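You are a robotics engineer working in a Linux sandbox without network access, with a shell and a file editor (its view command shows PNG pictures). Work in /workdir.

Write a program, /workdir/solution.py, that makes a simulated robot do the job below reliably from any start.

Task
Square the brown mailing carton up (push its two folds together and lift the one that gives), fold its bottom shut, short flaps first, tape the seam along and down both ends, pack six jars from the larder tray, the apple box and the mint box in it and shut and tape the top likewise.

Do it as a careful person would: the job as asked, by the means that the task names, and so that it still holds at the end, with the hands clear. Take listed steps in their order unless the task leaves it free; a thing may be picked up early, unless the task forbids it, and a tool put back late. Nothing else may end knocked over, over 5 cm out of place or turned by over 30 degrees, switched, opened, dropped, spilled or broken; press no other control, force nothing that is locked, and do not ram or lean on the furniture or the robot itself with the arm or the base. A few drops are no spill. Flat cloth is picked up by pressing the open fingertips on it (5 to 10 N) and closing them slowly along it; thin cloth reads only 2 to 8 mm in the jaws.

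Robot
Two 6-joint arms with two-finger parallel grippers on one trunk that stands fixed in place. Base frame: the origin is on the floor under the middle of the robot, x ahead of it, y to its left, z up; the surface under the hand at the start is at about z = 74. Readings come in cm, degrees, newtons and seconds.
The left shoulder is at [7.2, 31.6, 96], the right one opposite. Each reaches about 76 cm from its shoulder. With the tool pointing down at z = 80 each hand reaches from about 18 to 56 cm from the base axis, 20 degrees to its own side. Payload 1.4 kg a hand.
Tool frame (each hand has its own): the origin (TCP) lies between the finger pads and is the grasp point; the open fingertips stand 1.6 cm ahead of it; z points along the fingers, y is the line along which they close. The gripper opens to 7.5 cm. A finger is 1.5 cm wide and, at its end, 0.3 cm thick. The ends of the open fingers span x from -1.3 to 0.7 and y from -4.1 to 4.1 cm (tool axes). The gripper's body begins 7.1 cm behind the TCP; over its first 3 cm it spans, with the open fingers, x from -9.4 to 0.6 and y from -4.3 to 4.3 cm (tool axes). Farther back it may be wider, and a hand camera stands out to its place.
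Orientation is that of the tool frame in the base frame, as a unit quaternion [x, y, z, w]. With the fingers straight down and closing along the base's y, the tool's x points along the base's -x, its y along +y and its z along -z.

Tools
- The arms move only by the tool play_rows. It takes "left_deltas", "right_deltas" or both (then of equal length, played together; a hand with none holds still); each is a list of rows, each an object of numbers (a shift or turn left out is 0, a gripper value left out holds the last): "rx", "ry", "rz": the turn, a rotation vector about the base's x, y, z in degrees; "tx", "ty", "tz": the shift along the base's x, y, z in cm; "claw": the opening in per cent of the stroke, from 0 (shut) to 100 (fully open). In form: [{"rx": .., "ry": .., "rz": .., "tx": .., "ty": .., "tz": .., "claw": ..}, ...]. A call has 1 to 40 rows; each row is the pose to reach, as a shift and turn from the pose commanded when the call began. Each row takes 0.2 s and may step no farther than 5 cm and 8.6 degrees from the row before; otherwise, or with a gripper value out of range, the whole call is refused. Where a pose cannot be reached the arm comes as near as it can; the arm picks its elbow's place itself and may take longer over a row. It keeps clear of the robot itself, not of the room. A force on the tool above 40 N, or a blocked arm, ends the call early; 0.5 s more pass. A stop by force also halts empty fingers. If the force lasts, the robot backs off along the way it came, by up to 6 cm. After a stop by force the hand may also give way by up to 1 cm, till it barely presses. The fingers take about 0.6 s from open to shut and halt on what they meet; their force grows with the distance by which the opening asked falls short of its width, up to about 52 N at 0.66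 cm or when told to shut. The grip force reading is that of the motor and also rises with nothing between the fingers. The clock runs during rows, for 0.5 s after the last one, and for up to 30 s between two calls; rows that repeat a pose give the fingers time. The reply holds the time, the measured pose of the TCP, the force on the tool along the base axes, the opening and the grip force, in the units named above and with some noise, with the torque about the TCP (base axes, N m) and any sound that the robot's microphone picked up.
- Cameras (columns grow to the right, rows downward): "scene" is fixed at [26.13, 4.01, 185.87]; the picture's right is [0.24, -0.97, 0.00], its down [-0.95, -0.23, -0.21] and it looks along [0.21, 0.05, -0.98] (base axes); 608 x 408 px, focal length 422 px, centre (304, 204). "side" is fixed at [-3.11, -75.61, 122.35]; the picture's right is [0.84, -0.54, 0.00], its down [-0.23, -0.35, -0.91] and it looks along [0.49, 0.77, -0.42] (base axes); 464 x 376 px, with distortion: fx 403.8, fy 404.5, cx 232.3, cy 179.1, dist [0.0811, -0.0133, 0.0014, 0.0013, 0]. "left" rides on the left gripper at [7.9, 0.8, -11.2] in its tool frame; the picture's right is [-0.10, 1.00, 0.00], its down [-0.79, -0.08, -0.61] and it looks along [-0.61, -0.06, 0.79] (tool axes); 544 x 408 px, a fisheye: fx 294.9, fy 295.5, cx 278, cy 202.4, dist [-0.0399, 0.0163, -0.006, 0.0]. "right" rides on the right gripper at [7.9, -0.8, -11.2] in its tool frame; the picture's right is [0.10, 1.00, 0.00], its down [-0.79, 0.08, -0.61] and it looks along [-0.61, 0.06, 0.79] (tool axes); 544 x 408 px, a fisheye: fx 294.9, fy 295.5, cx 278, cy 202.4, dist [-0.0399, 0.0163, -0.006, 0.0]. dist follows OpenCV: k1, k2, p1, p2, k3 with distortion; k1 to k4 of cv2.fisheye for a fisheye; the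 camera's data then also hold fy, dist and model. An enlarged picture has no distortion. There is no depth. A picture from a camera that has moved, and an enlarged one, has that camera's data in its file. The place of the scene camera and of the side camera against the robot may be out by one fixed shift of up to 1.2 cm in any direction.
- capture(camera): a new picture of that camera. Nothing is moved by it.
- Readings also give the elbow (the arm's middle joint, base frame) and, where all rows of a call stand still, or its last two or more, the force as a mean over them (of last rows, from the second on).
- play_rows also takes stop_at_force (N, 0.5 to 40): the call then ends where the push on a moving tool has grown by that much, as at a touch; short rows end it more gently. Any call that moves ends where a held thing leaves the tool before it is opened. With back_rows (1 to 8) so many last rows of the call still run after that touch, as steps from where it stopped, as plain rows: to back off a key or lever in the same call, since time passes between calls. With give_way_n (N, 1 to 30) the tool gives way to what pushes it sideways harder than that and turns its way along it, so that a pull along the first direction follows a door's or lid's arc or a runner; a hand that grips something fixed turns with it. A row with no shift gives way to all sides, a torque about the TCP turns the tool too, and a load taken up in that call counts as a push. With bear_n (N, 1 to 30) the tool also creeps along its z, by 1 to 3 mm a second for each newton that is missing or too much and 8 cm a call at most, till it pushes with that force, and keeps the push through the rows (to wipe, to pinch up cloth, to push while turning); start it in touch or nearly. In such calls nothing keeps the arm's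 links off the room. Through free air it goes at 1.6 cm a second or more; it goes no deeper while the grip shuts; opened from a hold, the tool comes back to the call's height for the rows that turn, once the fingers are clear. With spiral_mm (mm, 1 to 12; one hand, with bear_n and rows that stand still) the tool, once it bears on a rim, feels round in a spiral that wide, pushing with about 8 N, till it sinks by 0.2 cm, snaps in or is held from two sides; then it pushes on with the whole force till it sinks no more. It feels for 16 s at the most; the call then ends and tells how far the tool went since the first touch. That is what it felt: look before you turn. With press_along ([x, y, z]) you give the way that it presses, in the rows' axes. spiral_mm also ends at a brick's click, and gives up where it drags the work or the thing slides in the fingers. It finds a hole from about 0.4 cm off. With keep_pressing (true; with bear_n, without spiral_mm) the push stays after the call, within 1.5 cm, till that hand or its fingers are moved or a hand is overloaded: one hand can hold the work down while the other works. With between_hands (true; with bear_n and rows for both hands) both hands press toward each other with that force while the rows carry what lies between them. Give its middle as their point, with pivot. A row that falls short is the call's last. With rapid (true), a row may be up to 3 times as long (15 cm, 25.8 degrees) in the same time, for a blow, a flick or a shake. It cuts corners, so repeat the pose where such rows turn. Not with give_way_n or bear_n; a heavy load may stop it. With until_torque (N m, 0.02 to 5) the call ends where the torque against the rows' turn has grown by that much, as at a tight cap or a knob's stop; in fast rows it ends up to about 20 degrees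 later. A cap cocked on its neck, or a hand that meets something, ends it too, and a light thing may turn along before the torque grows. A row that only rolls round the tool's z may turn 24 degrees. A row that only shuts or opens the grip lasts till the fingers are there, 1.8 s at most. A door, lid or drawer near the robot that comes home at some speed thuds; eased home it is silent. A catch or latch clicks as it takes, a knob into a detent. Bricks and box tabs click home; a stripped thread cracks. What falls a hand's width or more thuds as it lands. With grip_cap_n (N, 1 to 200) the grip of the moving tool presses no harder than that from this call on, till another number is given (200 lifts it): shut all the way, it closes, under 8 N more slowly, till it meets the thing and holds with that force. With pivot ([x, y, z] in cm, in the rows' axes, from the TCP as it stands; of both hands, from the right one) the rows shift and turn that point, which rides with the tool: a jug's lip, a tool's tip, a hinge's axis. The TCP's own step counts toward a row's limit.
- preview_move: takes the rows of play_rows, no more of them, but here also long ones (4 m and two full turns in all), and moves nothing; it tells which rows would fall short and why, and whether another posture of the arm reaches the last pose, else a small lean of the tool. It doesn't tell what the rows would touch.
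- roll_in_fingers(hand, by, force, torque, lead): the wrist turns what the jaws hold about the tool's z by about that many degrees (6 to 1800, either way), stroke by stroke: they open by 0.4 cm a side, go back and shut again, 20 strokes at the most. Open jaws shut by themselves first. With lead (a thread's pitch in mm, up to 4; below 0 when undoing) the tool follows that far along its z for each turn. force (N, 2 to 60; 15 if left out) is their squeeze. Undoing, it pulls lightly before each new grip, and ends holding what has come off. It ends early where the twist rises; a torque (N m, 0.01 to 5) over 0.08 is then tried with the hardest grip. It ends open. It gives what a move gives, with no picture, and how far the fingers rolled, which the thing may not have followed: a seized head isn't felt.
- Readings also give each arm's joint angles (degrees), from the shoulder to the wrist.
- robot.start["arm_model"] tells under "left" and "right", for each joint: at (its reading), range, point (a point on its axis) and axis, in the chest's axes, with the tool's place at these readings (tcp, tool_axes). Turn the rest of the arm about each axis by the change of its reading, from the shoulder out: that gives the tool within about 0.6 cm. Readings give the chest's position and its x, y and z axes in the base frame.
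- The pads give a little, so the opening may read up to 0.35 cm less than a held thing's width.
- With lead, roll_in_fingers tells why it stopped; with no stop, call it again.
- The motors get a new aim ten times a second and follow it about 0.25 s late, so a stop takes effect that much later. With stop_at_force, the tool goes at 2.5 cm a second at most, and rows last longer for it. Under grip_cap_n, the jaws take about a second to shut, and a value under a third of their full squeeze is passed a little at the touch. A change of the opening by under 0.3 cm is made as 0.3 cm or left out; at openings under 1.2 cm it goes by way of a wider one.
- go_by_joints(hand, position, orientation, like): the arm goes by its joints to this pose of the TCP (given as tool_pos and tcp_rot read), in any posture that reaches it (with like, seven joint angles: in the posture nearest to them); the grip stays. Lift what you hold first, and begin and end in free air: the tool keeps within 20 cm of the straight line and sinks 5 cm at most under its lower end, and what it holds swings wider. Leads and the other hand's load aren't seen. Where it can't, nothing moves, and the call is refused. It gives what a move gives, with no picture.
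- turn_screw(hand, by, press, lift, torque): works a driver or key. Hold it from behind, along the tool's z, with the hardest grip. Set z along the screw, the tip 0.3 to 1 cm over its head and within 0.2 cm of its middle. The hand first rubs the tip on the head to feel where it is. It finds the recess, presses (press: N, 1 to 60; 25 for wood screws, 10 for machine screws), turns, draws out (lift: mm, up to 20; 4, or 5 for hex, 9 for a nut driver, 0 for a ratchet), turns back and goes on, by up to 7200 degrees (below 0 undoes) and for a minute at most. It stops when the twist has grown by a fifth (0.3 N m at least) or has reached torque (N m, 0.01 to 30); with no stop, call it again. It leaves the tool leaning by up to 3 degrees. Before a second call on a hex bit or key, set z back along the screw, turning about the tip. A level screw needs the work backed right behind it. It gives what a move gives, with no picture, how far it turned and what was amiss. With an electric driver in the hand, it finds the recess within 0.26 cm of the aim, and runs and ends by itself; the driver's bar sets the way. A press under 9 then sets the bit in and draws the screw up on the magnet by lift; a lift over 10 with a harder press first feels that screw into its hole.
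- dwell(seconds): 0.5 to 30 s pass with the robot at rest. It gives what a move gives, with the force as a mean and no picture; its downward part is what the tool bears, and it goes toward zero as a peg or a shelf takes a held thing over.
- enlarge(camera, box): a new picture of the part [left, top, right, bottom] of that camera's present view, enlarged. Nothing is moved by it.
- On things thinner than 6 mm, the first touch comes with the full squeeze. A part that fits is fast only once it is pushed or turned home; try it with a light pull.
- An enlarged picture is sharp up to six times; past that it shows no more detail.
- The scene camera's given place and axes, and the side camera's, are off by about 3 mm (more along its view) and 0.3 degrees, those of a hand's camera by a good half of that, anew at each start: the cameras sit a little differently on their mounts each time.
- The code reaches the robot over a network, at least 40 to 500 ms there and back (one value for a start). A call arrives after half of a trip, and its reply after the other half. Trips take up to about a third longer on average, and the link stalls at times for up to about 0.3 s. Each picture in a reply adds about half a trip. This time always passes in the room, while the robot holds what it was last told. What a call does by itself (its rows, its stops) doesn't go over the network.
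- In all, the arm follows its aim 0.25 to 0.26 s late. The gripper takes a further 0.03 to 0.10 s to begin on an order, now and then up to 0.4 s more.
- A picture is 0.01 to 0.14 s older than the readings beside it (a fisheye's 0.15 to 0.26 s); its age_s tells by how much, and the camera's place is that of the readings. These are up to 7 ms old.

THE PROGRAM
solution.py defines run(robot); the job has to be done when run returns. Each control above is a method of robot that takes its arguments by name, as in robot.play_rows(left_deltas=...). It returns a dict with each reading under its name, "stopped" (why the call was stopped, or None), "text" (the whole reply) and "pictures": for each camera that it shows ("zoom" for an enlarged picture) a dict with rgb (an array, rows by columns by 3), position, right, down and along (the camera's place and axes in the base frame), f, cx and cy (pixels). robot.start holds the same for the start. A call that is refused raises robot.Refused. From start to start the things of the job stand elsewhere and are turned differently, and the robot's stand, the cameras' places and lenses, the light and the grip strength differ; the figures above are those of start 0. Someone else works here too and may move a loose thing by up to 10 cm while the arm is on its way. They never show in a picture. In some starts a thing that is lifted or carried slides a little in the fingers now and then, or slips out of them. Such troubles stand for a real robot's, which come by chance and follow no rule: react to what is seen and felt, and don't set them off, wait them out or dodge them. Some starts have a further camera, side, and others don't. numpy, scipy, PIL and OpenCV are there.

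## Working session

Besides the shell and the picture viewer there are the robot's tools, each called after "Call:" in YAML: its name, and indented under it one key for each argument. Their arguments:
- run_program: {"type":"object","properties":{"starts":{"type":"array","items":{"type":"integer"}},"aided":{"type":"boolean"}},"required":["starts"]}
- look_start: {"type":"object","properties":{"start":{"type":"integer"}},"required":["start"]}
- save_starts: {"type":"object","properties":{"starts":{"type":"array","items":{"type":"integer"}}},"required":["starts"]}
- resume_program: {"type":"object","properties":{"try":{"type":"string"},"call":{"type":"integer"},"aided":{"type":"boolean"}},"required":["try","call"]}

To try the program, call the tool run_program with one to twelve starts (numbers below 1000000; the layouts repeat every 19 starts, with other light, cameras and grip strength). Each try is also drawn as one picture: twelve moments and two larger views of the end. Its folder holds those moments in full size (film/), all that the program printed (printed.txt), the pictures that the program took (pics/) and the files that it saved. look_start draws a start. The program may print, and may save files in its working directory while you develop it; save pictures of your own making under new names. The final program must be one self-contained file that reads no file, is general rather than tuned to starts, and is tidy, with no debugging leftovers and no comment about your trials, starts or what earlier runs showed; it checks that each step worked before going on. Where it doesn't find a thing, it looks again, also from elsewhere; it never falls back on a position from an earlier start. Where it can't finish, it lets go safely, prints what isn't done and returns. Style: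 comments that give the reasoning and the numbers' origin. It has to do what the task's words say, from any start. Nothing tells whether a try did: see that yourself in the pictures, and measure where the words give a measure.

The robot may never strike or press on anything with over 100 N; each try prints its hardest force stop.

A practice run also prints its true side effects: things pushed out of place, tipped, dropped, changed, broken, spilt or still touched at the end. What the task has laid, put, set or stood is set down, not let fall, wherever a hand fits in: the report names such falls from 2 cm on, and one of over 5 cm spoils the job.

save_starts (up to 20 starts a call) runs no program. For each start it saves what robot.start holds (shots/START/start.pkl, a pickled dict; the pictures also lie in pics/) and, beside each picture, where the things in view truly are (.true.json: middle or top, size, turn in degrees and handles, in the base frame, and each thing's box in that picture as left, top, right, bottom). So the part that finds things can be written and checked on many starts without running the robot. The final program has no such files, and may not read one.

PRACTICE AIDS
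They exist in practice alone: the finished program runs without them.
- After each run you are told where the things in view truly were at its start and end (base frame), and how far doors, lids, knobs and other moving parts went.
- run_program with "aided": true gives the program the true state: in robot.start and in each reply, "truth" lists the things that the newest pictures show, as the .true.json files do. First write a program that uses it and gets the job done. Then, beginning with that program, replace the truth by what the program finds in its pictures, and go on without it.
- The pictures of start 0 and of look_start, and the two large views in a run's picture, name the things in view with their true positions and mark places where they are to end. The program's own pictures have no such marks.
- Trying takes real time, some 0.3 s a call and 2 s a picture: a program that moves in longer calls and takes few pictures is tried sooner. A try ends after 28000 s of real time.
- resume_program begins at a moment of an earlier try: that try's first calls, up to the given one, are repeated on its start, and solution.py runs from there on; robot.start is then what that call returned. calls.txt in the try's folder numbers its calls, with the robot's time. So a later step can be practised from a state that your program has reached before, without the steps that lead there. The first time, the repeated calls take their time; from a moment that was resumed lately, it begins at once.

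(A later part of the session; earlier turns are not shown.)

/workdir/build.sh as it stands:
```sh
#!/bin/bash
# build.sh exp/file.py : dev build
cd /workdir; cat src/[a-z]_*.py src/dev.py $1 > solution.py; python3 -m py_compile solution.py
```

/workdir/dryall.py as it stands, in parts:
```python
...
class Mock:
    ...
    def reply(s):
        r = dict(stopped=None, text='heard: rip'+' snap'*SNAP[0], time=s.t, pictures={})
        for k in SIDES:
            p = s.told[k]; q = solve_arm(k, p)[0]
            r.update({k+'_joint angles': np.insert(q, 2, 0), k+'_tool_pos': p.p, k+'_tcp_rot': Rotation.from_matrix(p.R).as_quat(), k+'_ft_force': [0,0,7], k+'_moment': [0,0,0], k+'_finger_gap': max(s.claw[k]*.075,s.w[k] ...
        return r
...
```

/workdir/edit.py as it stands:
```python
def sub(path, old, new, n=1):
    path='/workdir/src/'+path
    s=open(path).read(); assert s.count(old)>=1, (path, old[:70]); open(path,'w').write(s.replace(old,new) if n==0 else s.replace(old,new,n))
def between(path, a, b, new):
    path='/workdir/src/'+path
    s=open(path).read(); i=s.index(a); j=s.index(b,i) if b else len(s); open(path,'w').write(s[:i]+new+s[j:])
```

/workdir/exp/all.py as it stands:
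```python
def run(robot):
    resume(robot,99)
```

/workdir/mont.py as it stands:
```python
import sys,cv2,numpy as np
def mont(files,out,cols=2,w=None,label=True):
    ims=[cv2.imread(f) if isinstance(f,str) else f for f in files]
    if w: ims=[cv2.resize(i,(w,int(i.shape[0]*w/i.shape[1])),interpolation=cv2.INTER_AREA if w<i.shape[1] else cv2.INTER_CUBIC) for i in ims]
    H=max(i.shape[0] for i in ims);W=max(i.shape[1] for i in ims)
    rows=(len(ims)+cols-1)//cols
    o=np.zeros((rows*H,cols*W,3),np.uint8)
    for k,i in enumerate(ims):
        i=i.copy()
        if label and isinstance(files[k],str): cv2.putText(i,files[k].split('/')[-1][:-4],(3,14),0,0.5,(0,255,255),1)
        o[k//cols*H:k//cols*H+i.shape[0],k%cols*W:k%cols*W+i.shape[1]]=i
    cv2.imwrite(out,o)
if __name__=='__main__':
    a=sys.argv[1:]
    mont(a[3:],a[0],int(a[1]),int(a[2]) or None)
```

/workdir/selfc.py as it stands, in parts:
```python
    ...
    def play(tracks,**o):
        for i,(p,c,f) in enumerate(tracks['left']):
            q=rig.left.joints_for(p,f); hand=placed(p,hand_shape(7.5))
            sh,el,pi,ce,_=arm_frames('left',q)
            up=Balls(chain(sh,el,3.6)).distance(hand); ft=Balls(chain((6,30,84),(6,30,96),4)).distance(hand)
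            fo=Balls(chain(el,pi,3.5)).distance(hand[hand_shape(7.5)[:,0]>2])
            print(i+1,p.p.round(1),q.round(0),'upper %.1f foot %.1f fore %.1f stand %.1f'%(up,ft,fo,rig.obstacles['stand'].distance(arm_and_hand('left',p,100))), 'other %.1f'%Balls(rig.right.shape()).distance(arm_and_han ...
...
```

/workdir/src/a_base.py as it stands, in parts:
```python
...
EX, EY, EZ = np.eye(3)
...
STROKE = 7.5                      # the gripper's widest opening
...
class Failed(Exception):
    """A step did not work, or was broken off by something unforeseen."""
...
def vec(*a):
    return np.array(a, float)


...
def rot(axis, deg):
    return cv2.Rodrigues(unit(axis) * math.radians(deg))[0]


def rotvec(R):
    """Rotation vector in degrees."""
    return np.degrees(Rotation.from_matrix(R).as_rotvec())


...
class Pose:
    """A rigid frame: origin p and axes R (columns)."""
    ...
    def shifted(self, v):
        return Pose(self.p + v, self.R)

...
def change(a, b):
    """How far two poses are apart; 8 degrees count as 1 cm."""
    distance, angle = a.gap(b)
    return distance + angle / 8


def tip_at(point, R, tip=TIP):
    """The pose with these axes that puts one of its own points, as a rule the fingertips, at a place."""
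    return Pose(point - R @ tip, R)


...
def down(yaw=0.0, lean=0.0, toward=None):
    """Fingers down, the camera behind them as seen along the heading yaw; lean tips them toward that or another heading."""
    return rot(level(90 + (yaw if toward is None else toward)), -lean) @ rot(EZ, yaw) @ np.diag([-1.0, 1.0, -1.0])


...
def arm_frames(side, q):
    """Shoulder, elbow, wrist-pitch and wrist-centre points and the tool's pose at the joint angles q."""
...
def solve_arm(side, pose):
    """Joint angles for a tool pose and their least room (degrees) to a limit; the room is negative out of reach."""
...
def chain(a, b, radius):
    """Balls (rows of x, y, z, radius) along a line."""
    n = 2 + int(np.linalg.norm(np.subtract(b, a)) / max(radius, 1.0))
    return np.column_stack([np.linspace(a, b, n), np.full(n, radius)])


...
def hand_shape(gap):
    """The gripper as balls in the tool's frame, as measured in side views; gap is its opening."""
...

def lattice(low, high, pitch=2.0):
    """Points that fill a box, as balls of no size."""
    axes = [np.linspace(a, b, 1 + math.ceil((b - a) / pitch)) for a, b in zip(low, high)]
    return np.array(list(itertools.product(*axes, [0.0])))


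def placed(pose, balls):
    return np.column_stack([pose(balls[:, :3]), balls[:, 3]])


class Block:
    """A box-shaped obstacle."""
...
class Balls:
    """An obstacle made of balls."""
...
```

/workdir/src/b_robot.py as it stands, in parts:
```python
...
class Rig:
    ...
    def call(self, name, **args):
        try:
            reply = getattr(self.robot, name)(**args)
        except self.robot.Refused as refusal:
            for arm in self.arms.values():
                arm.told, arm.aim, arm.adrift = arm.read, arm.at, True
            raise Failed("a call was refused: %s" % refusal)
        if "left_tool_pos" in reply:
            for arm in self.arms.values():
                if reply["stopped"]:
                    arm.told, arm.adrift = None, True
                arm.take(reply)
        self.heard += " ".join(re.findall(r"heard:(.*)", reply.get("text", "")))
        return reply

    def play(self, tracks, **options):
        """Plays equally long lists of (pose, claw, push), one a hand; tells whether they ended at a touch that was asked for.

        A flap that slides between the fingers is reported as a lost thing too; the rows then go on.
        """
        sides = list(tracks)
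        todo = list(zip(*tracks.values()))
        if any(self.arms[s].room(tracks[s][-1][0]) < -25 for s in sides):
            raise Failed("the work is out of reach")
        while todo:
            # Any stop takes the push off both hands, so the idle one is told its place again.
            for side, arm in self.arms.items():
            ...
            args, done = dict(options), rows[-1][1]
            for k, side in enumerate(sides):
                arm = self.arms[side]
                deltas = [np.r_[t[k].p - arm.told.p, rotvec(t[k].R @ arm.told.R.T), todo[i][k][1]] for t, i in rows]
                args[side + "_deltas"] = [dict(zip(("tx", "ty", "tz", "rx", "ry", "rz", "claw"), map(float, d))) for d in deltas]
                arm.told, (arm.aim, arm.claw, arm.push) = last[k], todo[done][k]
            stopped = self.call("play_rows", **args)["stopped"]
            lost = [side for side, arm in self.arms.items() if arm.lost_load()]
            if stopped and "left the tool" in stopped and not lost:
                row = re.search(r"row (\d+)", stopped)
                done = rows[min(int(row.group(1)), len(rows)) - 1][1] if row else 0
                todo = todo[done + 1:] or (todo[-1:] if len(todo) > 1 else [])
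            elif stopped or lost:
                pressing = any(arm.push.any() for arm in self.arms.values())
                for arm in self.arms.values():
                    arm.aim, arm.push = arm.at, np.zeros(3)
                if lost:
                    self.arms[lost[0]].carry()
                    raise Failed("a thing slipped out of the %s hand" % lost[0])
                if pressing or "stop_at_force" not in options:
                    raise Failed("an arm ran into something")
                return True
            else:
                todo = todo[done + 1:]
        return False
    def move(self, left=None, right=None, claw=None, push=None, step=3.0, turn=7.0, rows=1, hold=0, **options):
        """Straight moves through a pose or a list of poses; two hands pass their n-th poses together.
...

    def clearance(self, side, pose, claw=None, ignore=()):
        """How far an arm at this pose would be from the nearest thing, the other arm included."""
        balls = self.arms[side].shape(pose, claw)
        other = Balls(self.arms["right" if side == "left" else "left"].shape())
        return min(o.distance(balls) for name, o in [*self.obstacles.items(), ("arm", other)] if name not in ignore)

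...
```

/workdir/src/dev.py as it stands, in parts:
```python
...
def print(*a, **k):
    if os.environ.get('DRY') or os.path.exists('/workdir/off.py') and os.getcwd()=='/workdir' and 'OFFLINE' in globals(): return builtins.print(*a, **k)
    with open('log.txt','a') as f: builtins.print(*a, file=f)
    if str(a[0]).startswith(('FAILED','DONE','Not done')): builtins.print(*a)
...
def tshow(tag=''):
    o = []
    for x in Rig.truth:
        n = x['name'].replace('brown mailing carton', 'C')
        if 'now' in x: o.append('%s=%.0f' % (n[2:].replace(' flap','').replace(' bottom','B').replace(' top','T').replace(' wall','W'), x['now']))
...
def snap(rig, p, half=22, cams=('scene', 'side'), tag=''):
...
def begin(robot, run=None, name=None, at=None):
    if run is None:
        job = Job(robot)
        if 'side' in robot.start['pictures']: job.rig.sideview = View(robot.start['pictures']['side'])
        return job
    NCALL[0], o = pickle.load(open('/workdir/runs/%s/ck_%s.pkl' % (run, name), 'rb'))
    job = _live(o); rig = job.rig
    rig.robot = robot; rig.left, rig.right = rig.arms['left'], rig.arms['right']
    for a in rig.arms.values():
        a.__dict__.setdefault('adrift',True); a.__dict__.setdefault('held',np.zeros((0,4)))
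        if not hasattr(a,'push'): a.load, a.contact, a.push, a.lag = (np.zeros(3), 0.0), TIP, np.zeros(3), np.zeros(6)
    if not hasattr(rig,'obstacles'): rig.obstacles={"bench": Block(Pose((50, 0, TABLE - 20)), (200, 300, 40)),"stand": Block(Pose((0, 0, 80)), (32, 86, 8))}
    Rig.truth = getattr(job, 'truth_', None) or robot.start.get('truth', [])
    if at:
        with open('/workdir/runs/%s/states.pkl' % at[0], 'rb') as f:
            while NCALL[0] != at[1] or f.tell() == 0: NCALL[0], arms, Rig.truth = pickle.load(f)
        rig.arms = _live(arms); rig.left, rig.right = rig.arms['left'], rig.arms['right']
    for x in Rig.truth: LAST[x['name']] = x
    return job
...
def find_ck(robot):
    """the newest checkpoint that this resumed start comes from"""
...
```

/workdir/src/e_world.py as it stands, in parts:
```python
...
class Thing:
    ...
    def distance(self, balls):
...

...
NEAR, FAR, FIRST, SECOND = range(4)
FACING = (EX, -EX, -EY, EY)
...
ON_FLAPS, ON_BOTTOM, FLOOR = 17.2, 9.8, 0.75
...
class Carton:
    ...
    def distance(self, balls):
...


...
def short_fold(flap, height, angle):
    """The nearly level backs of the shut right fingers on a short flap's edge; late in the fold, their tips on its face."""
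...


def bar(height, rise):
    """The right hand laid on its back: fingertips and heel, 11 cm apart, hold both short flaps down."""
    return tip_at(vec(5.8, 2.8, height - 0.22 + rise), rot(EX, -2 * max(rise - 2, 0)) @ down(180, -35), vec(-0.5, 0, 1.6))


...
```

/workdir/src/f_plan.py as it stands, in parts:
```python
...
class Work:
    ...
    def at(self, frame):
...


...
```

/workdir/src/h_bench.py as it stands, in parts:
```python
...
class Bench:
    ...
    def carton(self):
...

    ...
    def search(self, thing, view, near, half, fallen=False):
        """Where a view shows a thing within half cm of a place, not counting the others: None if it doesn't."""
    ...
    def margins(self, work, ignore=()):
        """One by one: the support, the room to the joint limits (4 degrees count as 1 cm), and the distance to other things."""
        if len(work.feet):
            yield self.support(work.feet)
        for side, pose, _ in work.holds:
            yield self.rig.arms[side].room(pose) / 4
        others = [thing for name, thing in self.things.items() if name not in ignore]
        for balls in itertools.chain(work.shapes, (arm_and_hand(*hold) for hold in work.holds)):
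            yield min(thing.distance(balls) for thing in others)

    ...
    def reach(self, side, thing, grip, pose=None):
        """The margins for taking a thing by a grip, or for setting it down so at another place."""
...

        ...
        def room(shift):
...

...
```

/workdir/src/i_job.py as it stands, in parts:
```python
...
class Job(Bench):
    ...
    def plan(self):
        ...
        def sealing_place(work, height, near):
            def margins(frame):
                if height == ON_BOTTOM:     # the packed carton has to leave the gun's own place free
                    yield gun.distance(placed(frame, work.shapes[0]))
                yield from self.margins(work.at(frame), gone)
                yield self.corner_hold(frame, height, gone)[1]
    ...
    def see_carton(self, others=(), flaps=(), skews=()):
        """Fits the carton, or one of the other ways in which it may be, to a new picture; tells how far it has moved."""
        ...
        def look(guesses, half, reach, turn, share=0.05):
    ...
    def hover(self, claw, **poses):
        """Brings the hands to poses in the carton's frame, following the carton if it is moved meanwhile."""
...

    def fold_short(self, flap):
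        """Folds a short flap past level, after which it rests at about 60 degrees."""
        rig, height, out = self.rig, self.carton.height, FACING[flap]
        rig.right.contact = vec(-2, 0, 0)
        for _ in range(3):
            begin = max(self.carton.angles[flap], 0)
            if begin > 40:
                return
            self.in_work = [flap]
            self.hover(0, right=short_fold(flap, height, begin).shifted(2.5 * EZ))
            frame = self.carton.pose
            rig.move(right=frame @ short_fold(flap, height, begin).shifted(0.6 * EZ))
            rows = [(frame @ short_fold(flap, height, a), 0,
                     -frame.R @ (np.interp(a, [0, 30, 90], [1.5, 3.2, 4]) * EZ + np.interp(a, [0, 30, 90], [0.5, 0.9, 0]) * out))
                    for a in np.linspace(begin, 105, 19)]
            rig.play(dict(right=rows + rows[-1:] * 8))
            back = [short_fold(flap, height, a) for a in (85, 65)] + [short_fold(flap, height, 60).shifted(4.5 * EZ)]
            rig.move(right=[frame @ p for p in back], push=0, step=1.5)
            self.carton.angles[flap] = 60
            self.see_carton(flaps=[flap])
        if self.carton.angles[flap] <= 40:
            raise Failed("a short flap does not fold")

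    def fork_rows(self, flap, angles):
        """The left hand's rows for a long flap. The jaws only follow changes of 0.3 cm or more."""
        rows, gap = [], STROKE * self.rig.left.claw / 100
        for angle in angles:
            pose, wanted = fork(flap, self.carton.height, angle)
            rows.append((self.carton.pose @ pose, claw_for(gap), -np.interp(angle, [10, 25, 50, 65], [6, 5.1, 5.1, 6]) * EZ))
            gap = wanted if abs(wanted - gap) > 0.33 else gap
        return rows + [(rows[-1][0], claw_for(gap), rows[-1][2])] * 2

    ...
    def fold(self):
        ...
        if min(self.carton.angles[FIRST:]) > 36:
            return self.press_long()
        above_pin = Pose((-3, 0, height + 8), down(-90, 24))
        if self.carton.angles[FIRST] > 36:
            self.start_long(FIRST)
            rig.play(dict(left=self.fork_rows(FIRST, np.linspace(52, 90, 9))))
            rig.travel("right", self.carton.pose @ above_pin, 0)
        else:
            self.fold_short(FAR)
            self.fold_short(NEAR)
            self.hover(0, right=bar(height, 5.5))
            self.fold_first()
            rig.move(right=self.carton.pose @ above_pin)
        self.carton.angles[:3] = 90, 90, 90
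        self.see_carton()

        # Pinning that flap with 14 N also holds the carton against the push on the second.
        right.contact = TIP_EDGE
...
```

View /tmp/m.png

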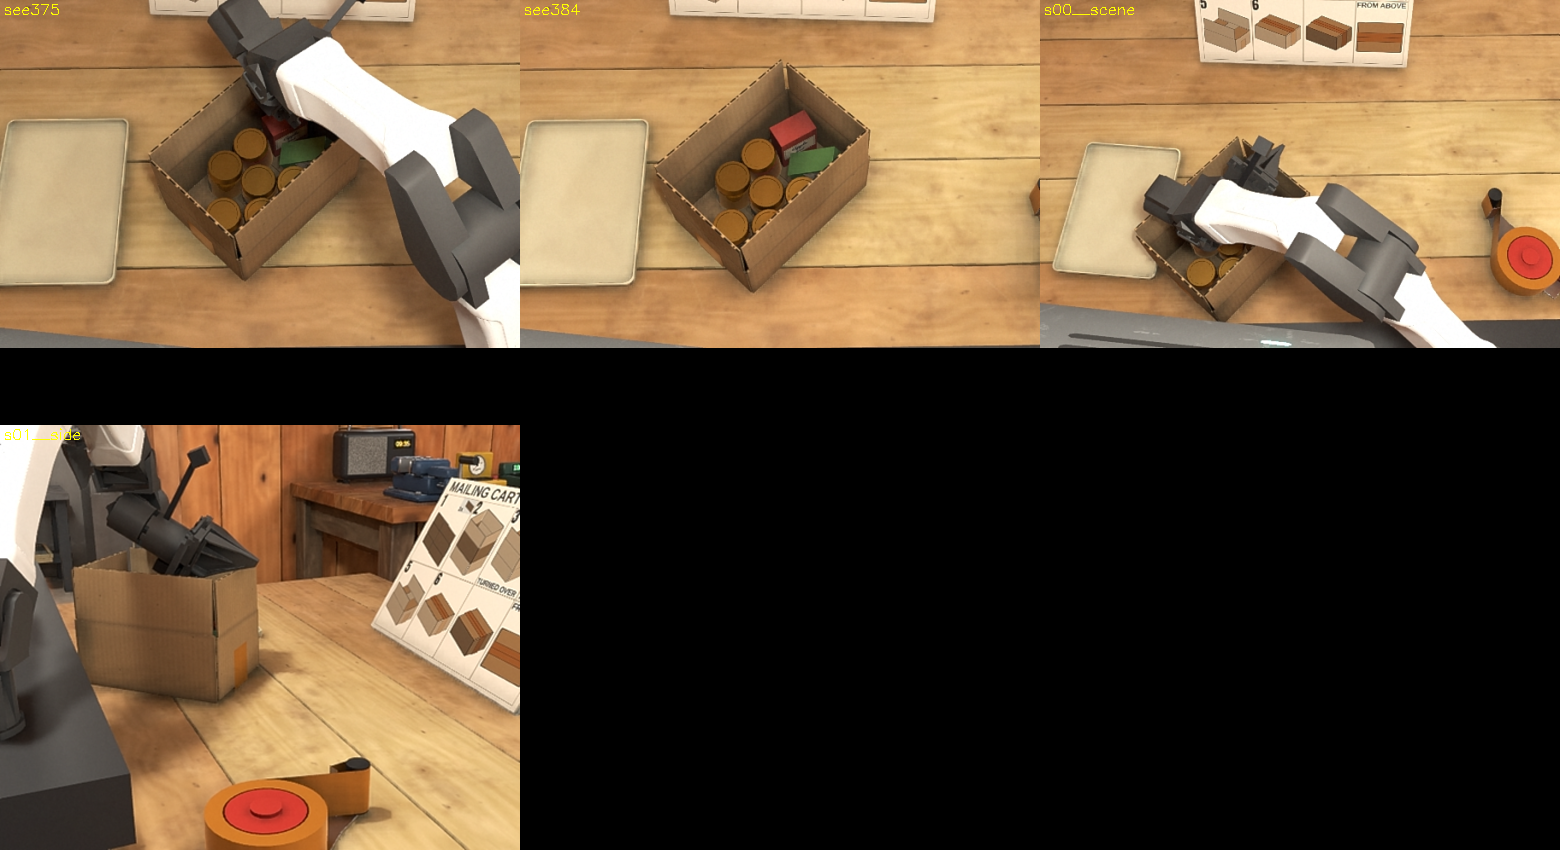

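```bash
cd /workdir && cat > exp/x.py <<'E'
def run(robot):
    run_,k=find_ck(robot); job=begin(robot,run_,str(k)); rig=job.rig
    for name in job.packed: del job.things[name]
    job.packed={}
    self=job; flap=FAR
    height, out = self.carton.height, FACING[flap]
    rig.right.contact = vec(-2, 0, 0)
    self.hover(0, right=short_fold(flap, height, 0).shifted(2.5 * EZ))
    frame = self.carton.pose
    rig.move(right=frame @ short_fold(flap, height, 0).shifted(0.6 * EZ))
    rows = [(frame @ short_fold(flap, height, a), 0,
             -frame.R @ (np.interp(a, [0, 30, 90], [1.5, 3.2, 4]) * EZ + np.interp(a, [0, 30, 90], [0.5, 0.9, 0]) * out))
            for a in np.linspace(0, 105, 19)]
    for i in range(0,12):
        rig.play(dict(right=rows[i:i+1]))
        a=rig.right; print(i,'err',(frame.R.T@(a.at.p-a.aim.p)).round(1),'F',(frame.R.T@a.force).round(1),'rot',rotvec(a.at.R@a.aim.R.T).round(0))
        if i in (0,3,6,9): snap(rig,frame(-8,0,14),half=14,tag=str(i))
        else: rig.look('scene'); tshow(str(i))
E
./build.sh exp/x.py
```

```text
(no output)
```

Call:
resume_program:
  try: "077_start217"
  call: 373
  aided: true

```text
start 217: the program ran to its end; ended at 799 s after 31 calls; force stops 0; side effects: pc carton right top is still touched; picture: runs/079_start217/film.png
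truly, at the start (base frame, cm): brown mailing carton middle [35.2, 3.1, 74.2], turned -93.0 degrees; jar middle [31.6, 30.7, 77.7], turned -99.0 degrees; brown mailing carton inside top [31.0, 3.3, 81.8], turned -93.0 degrees; jar middle [39.5, 22.3, 77.7], turned -99.0 degrees; jar middle [47.4, 30.7, 77.7], turned -90.0 degrees; jar middle [31.6, 22.3, 77.7], turned -90.0 degrees; jar middle [39.5, 30.7, 77.7], turned -81.0 degrees; jar middle [47.4, 22.3, 77.7], turned -81.0 degrees; apple box middle [36.4, -50.4, 77.6], turned -95.0 degrees; mint box middle [47.8, -47.2, 77.6], turned -88.0 degrees; brown mailing carton back wall middle [34.3, -11.9, 75.1], turned to 178.0 degrees (shut 90.0, open 0.0); brown mailing carton back bottom flap middle [25.7, -11.4, 75.1], turned to 0.0 degrees (shut 90.0, open 0.0); brown mailing carton right wall middle [34.1, -15.4, 74.4], turned to 2.0 degrees (shut 90.0, open 0.0); brown mailing carton right bottom flap middle [25.8, -14.9, 74.4], turned to -0.0 degrees (shut 90.0, open 0.0); brown mailing carton back top flap middle [42.9, -12.4, 75.1], turned to 0.0 degrees (shut 90.0, open 0.0); brown mailing carton right top flap middle [42.3, -15.9, 74.4], turned to -0.0 degrees (shut 90.0, open 0.0)
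truly, at the end (base frame, cm): brown mailing carton middle [44.7, 4.5, 79.0], turned -45.0 degrees; jar middle [33.2, -1.1, 78.0], turned -30.0 degrees; brown mailing carton inside top [39.3, -0.9, 74.8], turned -45.0 degrees; jar middle [33.2, 3.9, 78.0], turned -153.0 degrees; jar middle [40.1, 4.1, 78.0], turned 167.0 degrees; jar middle [38.2, -0.6, 77.6], turned -134.0 degrees; jar middle [43.9, 0.4, 77.9], turned 146.0 degrees; jar middle [38.1, -5.7, 77.9], turned -37.0 degrees; apple box middle [47.2, -4.2, 78.3], turned -60.0 degrees; mint box middle [42.3, -8.0, 79.0], turned -96.0 degrees; brown mailing carton right top flap middle [47.2, -8.8, 87.2], turned to 2.5 degrees (shut 90.0, open 0.0); brown mailing carton right wall middle [47.3, -8.9, 79.0], turned to 88.5 degrees (shut 90.0, open 0.0); brown mailing carton front top flap middle [44.8, 4.6, 87.6], turned to -1.4 degrees (shut 90.0, open 0.0); brown mailing carton back top flap middle [34.3, -6.3, 87.6], turned to 4.8 degrees (shut 90.0, open 0.0); brown mailing carton right bottom flap middle [44.5, -6.3, 74.5], turned to 89.7 degrees (shut 90.0, open 0.0); brown mailing carton back wall middle [34.1, -6.5, 79.0], turned to 91.5 degrees (shut 90.0, open 0.0)
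truly, parts that move: brown mailing carton back wall turns from 90 (shut) to 0 (open) degrees: 178 at the start, 45 to 178 on the way, 91.5 at the end; brown mailing carton back bottom flap turns from 90 (shut) to 0 (open) degrees: 0 at the start, -11.2 to 90.4 on the way, 90 at the end; brown mailing carton right wall turns from 90 (shut) to 0 (open) degrees: 2 at the start, 2 to 135 on the way, 88.5 at the end; brown mailing carton right bottom flap turns from 90 (shut) to 0 (open) degrees: -0 at the start, -0 to 108 on the way, 89.7 at the end; brown mailing carton back top flap turns from 90 (shut) to 0 (open) degrees: 0 at the start, 0 to 6.8 on the way, 4.8 at the end; brown mailing carton right top flap turns from 90 (shut) to 0 (open) degrees: -0 at the start, -2 to 2.5 on the way, 2.5 at the end; brown mailing carton left top flap turns from 90 (shut) to 0 (open) degrees: 0 at the start, 0 to 1.3 on the way, 1.1 at the end; brown mailing carton front top flap turns from 90 (shut) to 0 (open) degrees: 0 at the start, -10.8 to 1.4 on the way, -1.4 at the end
```

```bash
cd /workdir && cat runs/079_start217/log.txt | cut -c1-250; python3 mont.py /tmp/m.png 4 400 runs/079_start217/s0*_scene.png runs/079_start217/s0*_side.png
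```

```text
RESUME (np.float64(0.02), -77, '077_start217', 15)
[375] 781s C U at (41.0 -1.4 136) moved [ 0. -0.  0.] -0 s 13/0.11 A [0, 0, 0, 0] sk 0 | err [0.4 1. ] 2 A [None, -2, -1, 5] sk 1 bad 0.0
0 err [0.2 0.2 0.2] F [ 0.4 -0.2  4.5] rot [ 0.  1. -0.]
[379] T 0: C [46.0, 3.1, 79.0] yaw -46 tilt 90; backT=5; backW=92; frontT=-1; rightB=90; rightT=-2; rightW=88
1 err [0.  0.1 0.2] F [-0.8 -0.8  3.2] rot [ 0.  0. -0.]
[381] T 1: C [46.0, 3.1, 79.0] yaw -46 tilt 90; backT=5; backW=92; frontT=-1; rightB=90; rightT=2; rightW=88
2 err [-0.3  0.2  0.4] F [-2.7  2.7  1.7] rot [-1. -1. -1.]
[383] T 2: C [46.0, 3.1, 79.0] yaw -46 tilt 90; backT=5; backW=92; frontT=-1; rightB=90; rightT=2; rightW=88
3 err [-0.7  0.2  0.6] F [-4.4  2.8  3.1] rot [-1. -1. -1.]
[386] T 3: C [46.0, 3.1, 79.0] yaw -46 tilt 90; backT=5; backW=92; frontT=-1; rightB=90; rightT=2; rightW=88
4 err [-1.1  0.1  1.1] F [-5.2  0.   5.2] rot [-2. -3. -2.]
[388] T 4: C [45.9, 3.1, 79.0] yaw -46 tilt 90; backT=5; backW=92; frontT=-1; rightB=90; rightT=2; rightW=88
5 err [-1.4  0.2  1.3] F [-6.5  3.1  5.2] rot [-3. -4. -2.]
[390] T 5: C [45.6, 3.4, 79.0] yaw -46 tilt 90; backT=5; backW=92; frontT=-1; rightB=90; rightT=2; rightW=88
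6 err [-1.5  0.1  1.7] F [-6.4  0.7  8.3] rot [-3. -4. -2.]
[393] T 6: C [45.2, 3.9, 79.0] yaw -45 tilt 90; backT=5; backW=92; frontT=-1; rightB=90; rightT=2; rightW=88
7 err [-1.9  0.1  2.2] F [-6.5 -0.2 10.9] rot [-4. -6. -2.]
[395] T 7: C [45.0, 4.2, 79.0] yaw -45 tilt 90; backT=5; backW=92; frontT=-1; rightB=90; rightT=2; rightW=88
8 err [-2.4  0.1  2.7] F [-9.9  0.3 12.1] rot [-5. -7. -3.]
[397] T 8: C [45.0, 4.2, 79.0] yaw -45 tilt 90; backT=5; backW=92; frontT=-1; rightB=90; rightT=2; rightW=88
9 err [-2.6 -0.   3.3] F [-9.3  1.  13.9] rot [-5. -8. -3.]
[400] T 9: C [44.7, 4.5, 79.0] yaw -45 tilt 90; backT=5; backW=92; frontT=-1; rightB=90; rightT=2; rightW=88
10 err [-3.1 -0.   3.9] F [-11.9   0.4  15.6] rot [ -7. -10.  -4.]
[402] T 10: C [44.7, 4.5, 79.0] yaw -45 tilt 90; backT=5; backW=92; frontT=-1; rightB=90; rightT=2; rightW=88
11 err [-3.5  0.   4.6] F [-11.    2.   19.1] rot [ -8. -12.  -4.]
[404] T 11: C [44.7, 4.5, 79.0] yaw -45 tilt 90; backT=5; backW=92; frontT=-1; rightB=90; rightT=2; rightW=88
```

View /tmp/m.png

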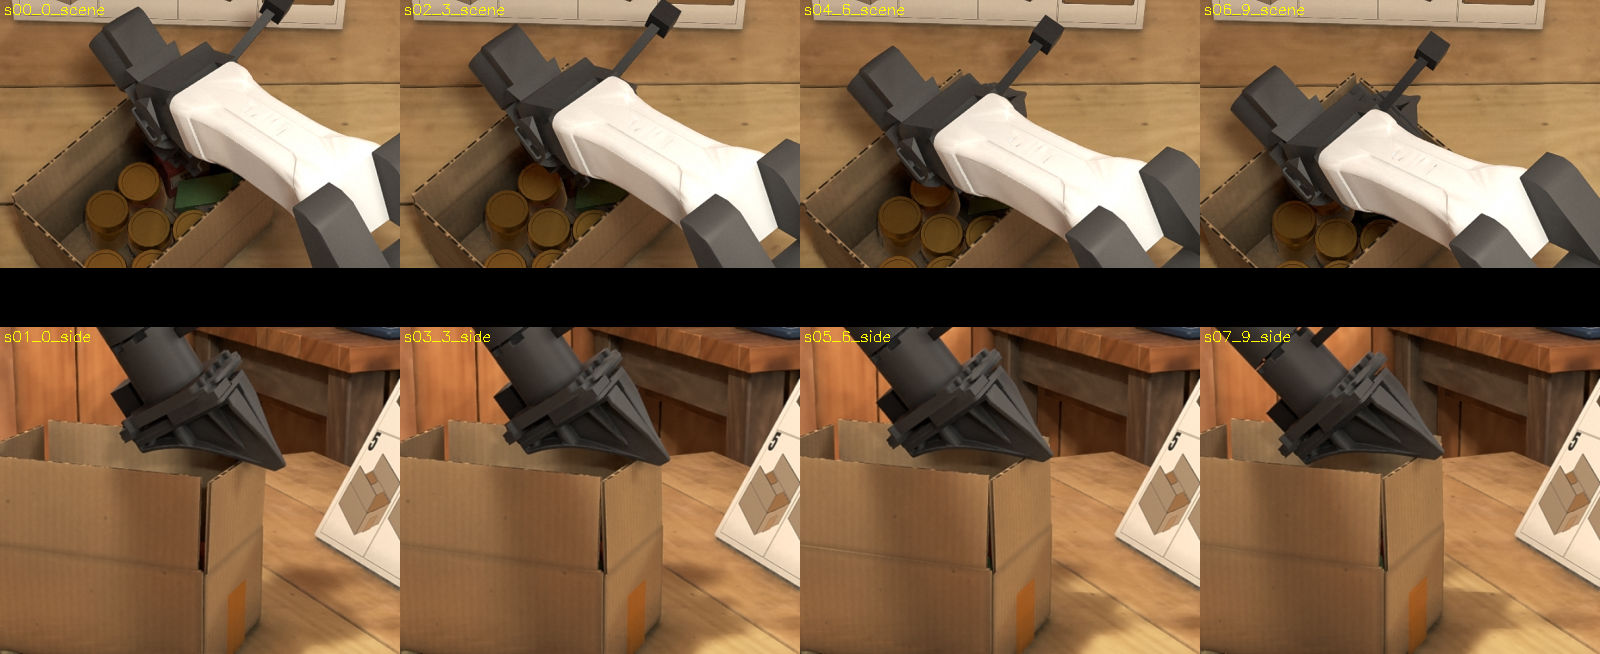

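```bash
cd /workdir
for d in runs/073_* runs/077_*; do awk -v d=$(basename $d) '/=====/{st=$2} /moved \[/{ s=$0; sub(/.*moved \[ */,"",s); sub(/\].*/,"",s); n=split(s,a," "); m=sqrt(a[1]^2+a[2]^2); if(m>3.5) print d, "step",st, substr($0,1,100)}' $d/log.txt; done | sed 's/  */ /g' | head -40
cat > /tmp/e.py <<'E'
exec(open('/workdir/edit.py').read())
sub('b_robot','''                          "stand": Block(Pose((0, 0, 80)), (32, 86, 8))}''','''                          "stand": Block(Pose((0, 0, 80)), (34, 88, 10)),     # with the gap that the robot keeps from it
                          "trunk": Block(Pose((-11, 0, 110)), (20, 32, 60))}''')
sub('b_robot','''        if "left_tool_pos" in reply:
            for arm''','''        if "left_tool_pos" in reply:
            # A row that falls short ends the call just as a stop does.
            reply["stopped"] = reply["stopped"] or "".join(re.findall(r"out of reach.*", reply["text"]))
            for arm''')
sub('b_robot','''        A flap that slides between the fingers is reported as a lost thing too; the rows then go on.''',
'''        The rows go on after one that falls short, and after a flap that slid between the fingers was reported as lost.''')
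sub('b_robot','''            if stopped and "left the tool" in stopped and not lost:''','''            if re.search("left the tool|out of reach", stopped) and not lost:''')
sub('b_robot','''                todo = todo[done + 1:] or (todo[-1:] if len(todo) > 1 else [])
''','''                todo = todo[done + 1:] or (todo[-1:] if len(todo) > 1 else [])
                if not todo and "out of reach" in stopped and any(change(self.arms[s].at, self.arms[s].aim) > 2.5 for s in sides):
                    for arm in self.arms.values():
                        arm.aim, arm.push = arm.at, np.zeros(3)
                    raise Failed("an arm cannot get to its work")
''')
sub('b_robot','''        return min(o.distance(balls) for name, o in [*self.obstacles.items(), ("arm", other)] if name not in ignore)''',
'''        return min(own_room(side, pose), *(o.distance(balls) for o in [*self.obstacles.values(), other]))''')
sub('b_robot','''    def clearance(self, side, pose, claw=None, ignore=()):''','''    def clearance(self, side, pose, claw=None):''')
sub('a_base','''def lattice(low''','''def own_room(side, pose):
    """How far a hand is from its own arm's foot and upper link, less the gap that the robot keeps from them."""
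    shoulder, elbow = arm_frames(side, solve_arm(side, pose)[0])[:2]
    own = np.vstack([chain(shoulder - 12 * EZ, shoulder, 5), chain(shoulder, elbow, 5)])
    return Balls(own).distance(placed(pose, hand_shape(STROKE)))


def lattice(low''')
sub('h_bench','''            yield self.rig.arms[side].room(pose) / 4
''','''            yield self.rig.arms[side].room(pose) / 4
            yield own_room(side, pose)
''')
sub('e_world','''def bar(height, rise):''','''def spreader(height, y):
    """The shut right fingers between the long flaps, 1.6 cm below their edges."""
    return tip_at(vec(-3, y, height + 6), rot(EX, -10) @ down(0, -10))


def bar(height, rise):''')
between('i_job','''    def fold_short(self, flap):''','''    def fork_rows(''','''    def spread_long(self):
        """A long flap that leans in by 3 degrees bars the short ones; bent outward by 20, it springs back to upright."""
        poses = [spreader(self.carton.height, y) for y in (0, 9.5, -9.5, 0)]
        self.hover(0, right=poses[0].shifted(4 * EZ))
        self.rig.move(right=[self.carton.pose @ p for p in poses + [poses[0].shifted(4 * EZ)]], step=2)

    def fold_short(self, flap):
        """Folds a short flap past level, after which it rests at about 60 degrees."""
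        rig, arm, height, out = self.rig, self.rig.right, self.carton.height, FACING[flap]
        for attempt in range(4):
            begin = max(self.carton.angles[flap], 0)
            if begin > 40:
                return
            if attempt:
                self.spread_long()
            arm.contact, self.in_work = vec(-2, 0, 0), [flap]
            back = [short_fold(flap, height, begin).shifted(2.5 * EZ)]
            self.hover(0, right=back[0])
            frame = self.carton.pose
            rig.move(right=frame @ short_fold(flap, height, begin).shifted(0.6 * EZ))
            rows = [(frame @ short_fold(flap, height, a), 0,
                     -frame.R @ (np.interp(a, [0, 30, 90], [1.5, 3.2, 4]) * EZ + np.interp(a, [0, 30, 90], [0.5, 0.9, 0]) * out))
                    for a in np.linspace(begin, 105, 19)]
            rig.play(dict(right=rows[:8]))
            self.note("short", flap, arm.at.p[2] - arm.aim.p[2])
            if arm.at.p[2] - arm.aim.p[2] < 1.5:      # a flap that has stayed upright holds the hand 2 cm too high by now
                rig.play(dict(right=rows[8:] + rows[-1:] * 8))
                back = [short_fold(flap, height, a) for a in (85, 65)] + [short_fold(flap, height, 60).shifted(4.5 * EZ)]
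                self.carton.angles[flap] = 60
            rig.move(right=[frame @ p for p in back], push=0, step=1.5)
            self.see_carton(flaps=[flap])
        if self.carton.angles[flap] <= 40:
            raise Failed("a short flap does not fold")

''')
sub('i_job','''        else:
            self.fold_short(FAR)''','''        else:
            if height == ON_BOTTOM:     # the hands have brushed the flaps while packing
                self.spread_long()
            self.fold_short(FAR)''')
sub('f_plan','''    if height == ON_BOTTOM:
        for k''','''    holds += [("right", spreader(height, y), 0) for y in (9.5, -9.5)]
    if height == ON_BOTTOM:
        for k''')
E
cat edit.py; grep -n "clearance(" src/*.py | cut -c1-170
```

```text
073_start204 step 6 [176] 392s C S at (47.3 -5.8 119) moved [-0.9 -8.1 0. ] 0 s 3/0.02 A [90, 90, 55, 55] sk -6 
073_start204 step 6 [177] 392s C S at (47.4 -5.8 119) moved [-0.9 -8.1 0. ] 0 s 16/0.10 A [90, 90, 55, 55] sk -6 
073_start204 step 6 [178] 392s C S at (47.3 -5.9 119) moved [-0.9 -8. 0. ] 0 s 2/0.01 A [90, 90, 55, 55] sk -6 
073_start204 step 6 [210] 473s C S at (39.0 -11.6 117) moved [-1.8 9.8 0. ] -2 s 23/0.20 A [90, 90, 90, 90] sk -6 
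073_start204 step 6 [211] 473s C S at (39.0 -11.5 117) moved [-1.7 9.8 0. ] -2 s 24/0.21 A [90, 90, 90, 90] sk -6 
073_start204 step 6 [213] 481s C S at (46.4 -8.4 118) moved [-0.6 -8. 0. ] 0 s 1/0.01 A [90, 90, 55, 55] sk -6 
073_start204 step 6 [214] 481s C S at (46.5 -8.5 117) moved [-0.8 -8.1 0. ] 0 s 11/0.08 A [90, 90, 55, 55] sk -6 
073_start204 step 6 [215] 481s C S at (46.4 -8.4 118) moved [-0.7 -8. 0. ] 0 s 2/0.01 A [90, 90, 55, 55] sk -6 
073_start204 step 6 [216] 481s C S at (46.5 -8.5 118) moved [-0.8 -8.1 0. ] 0 s 11/0.08 A [90, 90, 55, 55] sk -6 
073_start204 step 6 [217] 481s C S at (46.4 -8.5 118) moved [-0.7 -8. 0. ] 0 s 2/0.01 A [90, 90, 55, 55] sk -6 
073_start204 step 6 [218] 481s C S at (46.5 -8.6 117) moved [-0.9 -8.1 0. ] 0 s 11/0.08 A [90, 90, 55, 55] sk -6 
073_start204 step 6 [221] 481s C S at (46.4 -8.4 118) moved [-0.7 -8. 0. ] 1 s 1/0.01 A [90, 90, 55, 55] sk -6 
073_start204 step 6 [222] 481s C S at (46.5 -8.5 118) moved [-0.8 -8.1 0. ] 0 s 11/0.08 A [90, 90, 55, 55] sk -6 
073_start204 step 6 [223] 481s C S at (46.4 -8.5 118) moved [-0.7 -8. 0. ] 0 s 2/0.01 A [90, 90, 55, 55] sk -6 
073_start204 step 6 [224] 481s C S at (46.5 -8.5 117) moved [-0.8 -8.1 0. ] -0 s 12/0.08 A [90, 90, 55, 55] sk -6 
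077_start214 step 4 [124] 281s C L at (44.2 6.6 109) moved [-5.8 0. 0.1] 3 s 18/0.18 A [0, 0, 0, 0] sk -4 
077_start214 step 4 [125] 281s C L at (44.2 6.7 108) moved [-5.8 0. 0.2] 3 s 19/0.18 A [0, 0, 0, 0] sk -4 
077_start214 step 4 [137] 308s C L at (44.6 12.0 84) moved [ 4.9 0. -2. ] -25 s 19/0.18 A [0, 0, 0, 0] sk -8 
077_start214 step 4 [138] 308s C L at (44.5 11.9 84) moved [ 4.9 0. -2. ] -25 s 18/0.17 A [0, 0, 0, 0] sk -8 
077_start215 step 17 [477] 1021s search tape gun F scene moved [10.4 -0.2] up [0. 0. 1.] 
def sub(path, old, new, n=1):
    path='/workdir/src/'+path
    s=open(path).read(); assert s.count(old)>=1, (path, old[:70]); open(path,'w').write(s.replace(old,new) if n==0 else s.replace(old,new,n))
def between(path, a, b, new):
    path='/workdir/src/'+path
    s=open(path).read(); i=s.index(a); j=s.index(b,i) if b else len(s); open(path,'w').write(s[:i]+new+s[j:])
src/b_robot.py:211:    def clearance(self, side, pose, claw=None, ignore=()):
src/b_robot.py:224:        ends = [(p, self.clearance(side, p, wide)) for p in (start, goal)]
src/b_robot.py:233:            return min(self.clearance(side, p, wide) + 0.2 - min(margin, *(c + 0.2 * p.gap(e)[0] for e, c in ends))
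```

```bash
cd /workdir && sed -i "s#path='/workdir/src/'+path#path='/workdir/src/'+path.replace('.py','')+'.py'#" edit.py && python3 /tmp/e.py && ./build.sh exp/all.py && OMP_NUM_THREADS=1 python3 selfc.py | awk '/slant/{print; next} {print}' | awk '/slant/ || NR%3==0' | cut -c1-130; cat dryall.py | head -60
```

```text
077_start208 slant 42 6.59180446291773
2 [ 27.9  42.5 107.6] [-30. -15.  95.  74.  89.  -7.] upper 9.8 foot 17.4 fore 7.4 stand 8.4 other 46.6
5 [ 29.6  41.2 113.6] [-23. -17.  85.  75.  93.  -9.] upper 11.1 foot 20.2 fore 7.3 stand 8.4 other 46.7
8 [ 36.6  35.4 109.5] [ -1. -15.  97.  58. 105. -13.] upper 13.7 foot 19.0 fore 8.5 stand 8.4 other 48.5
11 [ 40.1  26.  105.4] [ 22. -13. 109.  41. 117. -17.] upper 14.9 foot 18.0 fore 8.3 stand 8.4 other 46.6
14 [ 38.5  15.7 101.7] [ 44. -11. 121.  25. 129. -22.] upper 14.8 foot 16.7 fore 7.8 stand 8.4 other 36.7
17 [32.3  7.3 98.5] [ 67.  -8. 132.  10. 141. -25.] upper 13.1 foot 14.6 fore 7.1 stand 8.4 other 26.9
20 [23.6  3.1 96. ] [ 89.  -5. 142.  -4. 153. -29.] upper 10.2 foot 11.5 fore 6.3 stand 8.4 other 23.2
23 [19.4  1.4 94. ] [ 99.  -0. 149. -21. 157. -36.] upper 9.7 foot 11.0 fore 5.6 stand 5.8 other 22.6
26 [26.2 -1.8 92.5] [ 84.  12. 148. -48. 145. -53.] upper 15.7 foot 16.8 fore 5.6 stand 5.1 other 21.2
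077_start214 slant 30 2.2493841636169236
1 [ 28.1  40.8 101.3] [-28. -12. 107.  69.  86. -17.] upper 8.8 foot 14.3 fore 7.8 stand 8.4 other 47.4
4 [ 31.8  36.9 102.6] [-14. -13. 106.  66.  87. -25.] upper 10.8 foot 15.6 fore 8.2 stand 8.4 other 47.8
7 [36.4 31.6 99.4] [  7. -16. 119.  45. 101. -32.] upper 12.7 foot 14.9 fore 8.4 stand 8.4 other 48.4
10 [37.9 24.2 97.7] [ 28. -17. 132.  25. 115. -39.] upper 13.1 foot 14.4 fore 7.9 stand 8.4 other 45.0
13 [35.6 16.8 96.9] [ 49. -19. 144.   6. 129. -47.] upper 11.7 foot 12.9 fore 7.0 stand 8.4 other 36.9
16 [30.1 12.  96.7] [ 70. -21. 156. -12. 143. -53.] upper 8.8 foot 9.8 fore 5.8 stand 8.4 other 32.1
19 [28. 11. 94.] [ 77. -13. 164. -30. 148. -56.] upper 7.6 foot 8.5 fore 5.3 stand 7.4 other 31.9
077_start209 slant 36 2.941292170127653
3 [ 28.9  43.1 111. ] [-28. -15.  89.  73.  89. -11.] upper 10.2 foot 18.7 fore 7.2 stand 8.4 other 46.2
6 [ 27.  42. 122.] [-27. -19.  71.  78.  90. -11.] upper 10.5 foot 23.2 fore 6.0 stand 8.4 other 45.3
9 [ 36.4  37.9 117. ] [ -7. -18.  89.  56. 100. -20.] upper 15.1 foot 21.7 fore 8.1 stand 8.4 other 47.8
12 [ 41.8  28.5 111.1] [ 15. -16. 107.  34. 110. -30.] upper 17.2 foot 20.4 fore 7.8 stand 8.4 other 48.8
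15 [ 40.8  17.5 104.8] [ 36. -15. 124.  12. 120. -39.] upper 16.6 foot 18.3 fore 7.0 stand 8.4 other 40.2
18 [34.2  9.4 99.2] [ 58. -14. 142. -10. 130. -48.] upper 13.4 foot 14.7 fore 6.0 stand 8.4 other 31.8
21 [25.4  6.7 94.9] [ 80. -13. 161. -31. 141. -57.] upper 8.7 foot 9.8 fore 4.7 stand 7.3 other 28.4
24 [25.3  5.4 93.1] [ 80.  -4. 164. -49. 138. -64.] upper 10.1 foot 11.1 fore 4.6 stand 5.4 other 28.1
"""kinematic dry run of the whole job on layout N: python3 dryall.py N [v]"""
import runpy, pickle, os, sys, json, numpy as np, glob, io, contextlib
from scipy.spatial.transform import Rotation
os.environ['DRY']='1'; os.makedirs('/tmp/dry', exist_ok=True)
G = runpy.run_path('/workdir/solution.py'); G = G['run'].__globals__; globals().update({k:v for k,v in G.items() if not k.startswith('__')})
N=int(sys.argv[1]); V=len(sys.argv)>2
LAY={0:(19,36.5),1:(29,21.5),2:(24,26.5),3:(24,26.5),4:(29,21.5),5:(29,41.5),6:(24,21.5),7:(19,26.5),11:(19,26.5),8:(14,26.5),9:(34,31.5),10:(19,31.5),18:(19,31.5),12:(19,36.5),16:(19,36.5),13:(24,36.5),14:(24,41.5),15:(24,41.5),17:(24,31.5)}
S = pickle.load(open(f'/workdir/shots/{N}/start.pkl', 'rb')); S.pop('truth',None)
D={}; JARS=set()
for f in glob.glob(f'/workdir/shots/{N}/pics/*.true.json'):
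    for t in json.load(open(f))['things']:
        if t['name']=='jar': JARS.add(tuple(t['centre']))
        else: D[t['name']]=t
SNAP=[0]
_go=Strip.go
def go(s,*st,**k): SNAP[0]=int(st[-1][2]==44); return _go(s,*st,**k)
Strip.go=go; Strip.miss=lambda s:np.zeros(3)
class Mock:
    class Refused(Exception): pass
    start = S; width=0.35
    def __init__(s): s.t = 0; s.claw=dict(left=100,right=100); s.w=dict(left=0,right=0); s.told={k:Pose(S[k+'_tool_pos'],Rotation.from_quat(S[k+'_tcp_rot']).as_matrix()) for k in SIDES}
    def reply(s):
        r = dict(stopped=None, text='heard: rip'+' snap'*SNAP[0], time=s.t, pictures={})
        for k in SIDES:
            p = s.told[k]; q = solve_arm(k, p)[0]
            r.update({k+'_joint angles': np.insert(q, 2, 0), k+'_tool_pos': p.p, k+'_tcp_rot': Rotation.from_matrix(p.R).as_quat(), k+'_ft_force': [0,0,7], k+'_moment': [0,0,0], k+'_finger_gap': max(s.claw[k]*.075,s.w[k]), k+'_finger_force': 20})
        return r
    def play_rows(s, **a):
        for k in SIDES:
            rows = a.get(k+'_deltas')
            if not rows: continue
            p0 = last = s.told[k]; assert len(rows) <= 40
            for r in rows:
                p = Pose(p0.p + [r['tx'], r['ty'], r['tz']], from_rotvec([r['rx'], r['ry'], r['rz']]) @ p0.R)
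                d, an = last.gap(p); assert d <= 5 and an <= 8.6, (d, an); assert 0<=r['claw']<=100; last = p
            s.told[k] = last; s.claw[k] = r['claw']; n = len(rows)
            if r['claw']>0: s.w[k]=0
            elif 'grip_cap_n' in a: s.w[k]=.35 if a['grip_cap_n']==20 else s.width
        s.t += 0.2*n + 0.7
        return s.reply()
    def dwell(s, seconds): s.t += seconds; return s.reply()
m = Mock()
def survey(self):
    self.rig.move(**PARK, step=4.5, turn=8.2); e,ty=LAY[N]; self.corner=vec(e,ty-92); T=self.things
    T['card']=Block(Pose((e+57,0,TABLE)),(10,200,70)); c=D['brown mailing carton']
    T['carton']=tube(place(*c['centre'][:2],c['yaw']+90)@Pose((0,-7.55,0)),FLAT)
    T['tape gun']=Gun('tape gun',place(e+26+N%3-1,ty-60+N%4-1.5,(N*7)%30-11,TABLE+GUN_Z))
    for k,p in enumerate(sorted(JARS)): T['jar %d'%(k+1)]=Jar('jar %d'%(k+1),Pose((*p[:2],81)))
    T['tray']=Block(Pose((e+25.5,ty,TABLE+.7)),(25.8,18.4,1.4))
    for n in BOXES: T[n]=Box(n,BOXES[n]); T[n].pose=place(*D[n]['centre'][:2],D[n]['yaw'],81.2)
Bench.survey=survey; Bench.refind=lambda *a:0; Bench.search=lambda *a:None; Job.see_carton=lambda *a,**k:0; Rig.look=lambda *a:None
G['gun_sits_right']=lambda v,g:True
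CUR=['']
for K in (Jar,Box,Gun):
    def jaws(s,g,_j=K.jaws): m.width=_j(s,g); CUR[0]=s.name; return m.width
    K.jaws=jaws
_p=G['_play']; import traceback
def play(self,tracks,**o):
    fr=[f for f in traceback.extract_stack() if 'solution' in f.filename and f.name not in ('move','<lambda>')]; where='%s:%d'%(fr[-1].name,fr[-1].lineno)+(' <%s:%d'%(fr[-2].name,fr[-2].lineno) if len(fr)>1 else '')
    n=len(next(iter(tracks.values()))); worst={}
```

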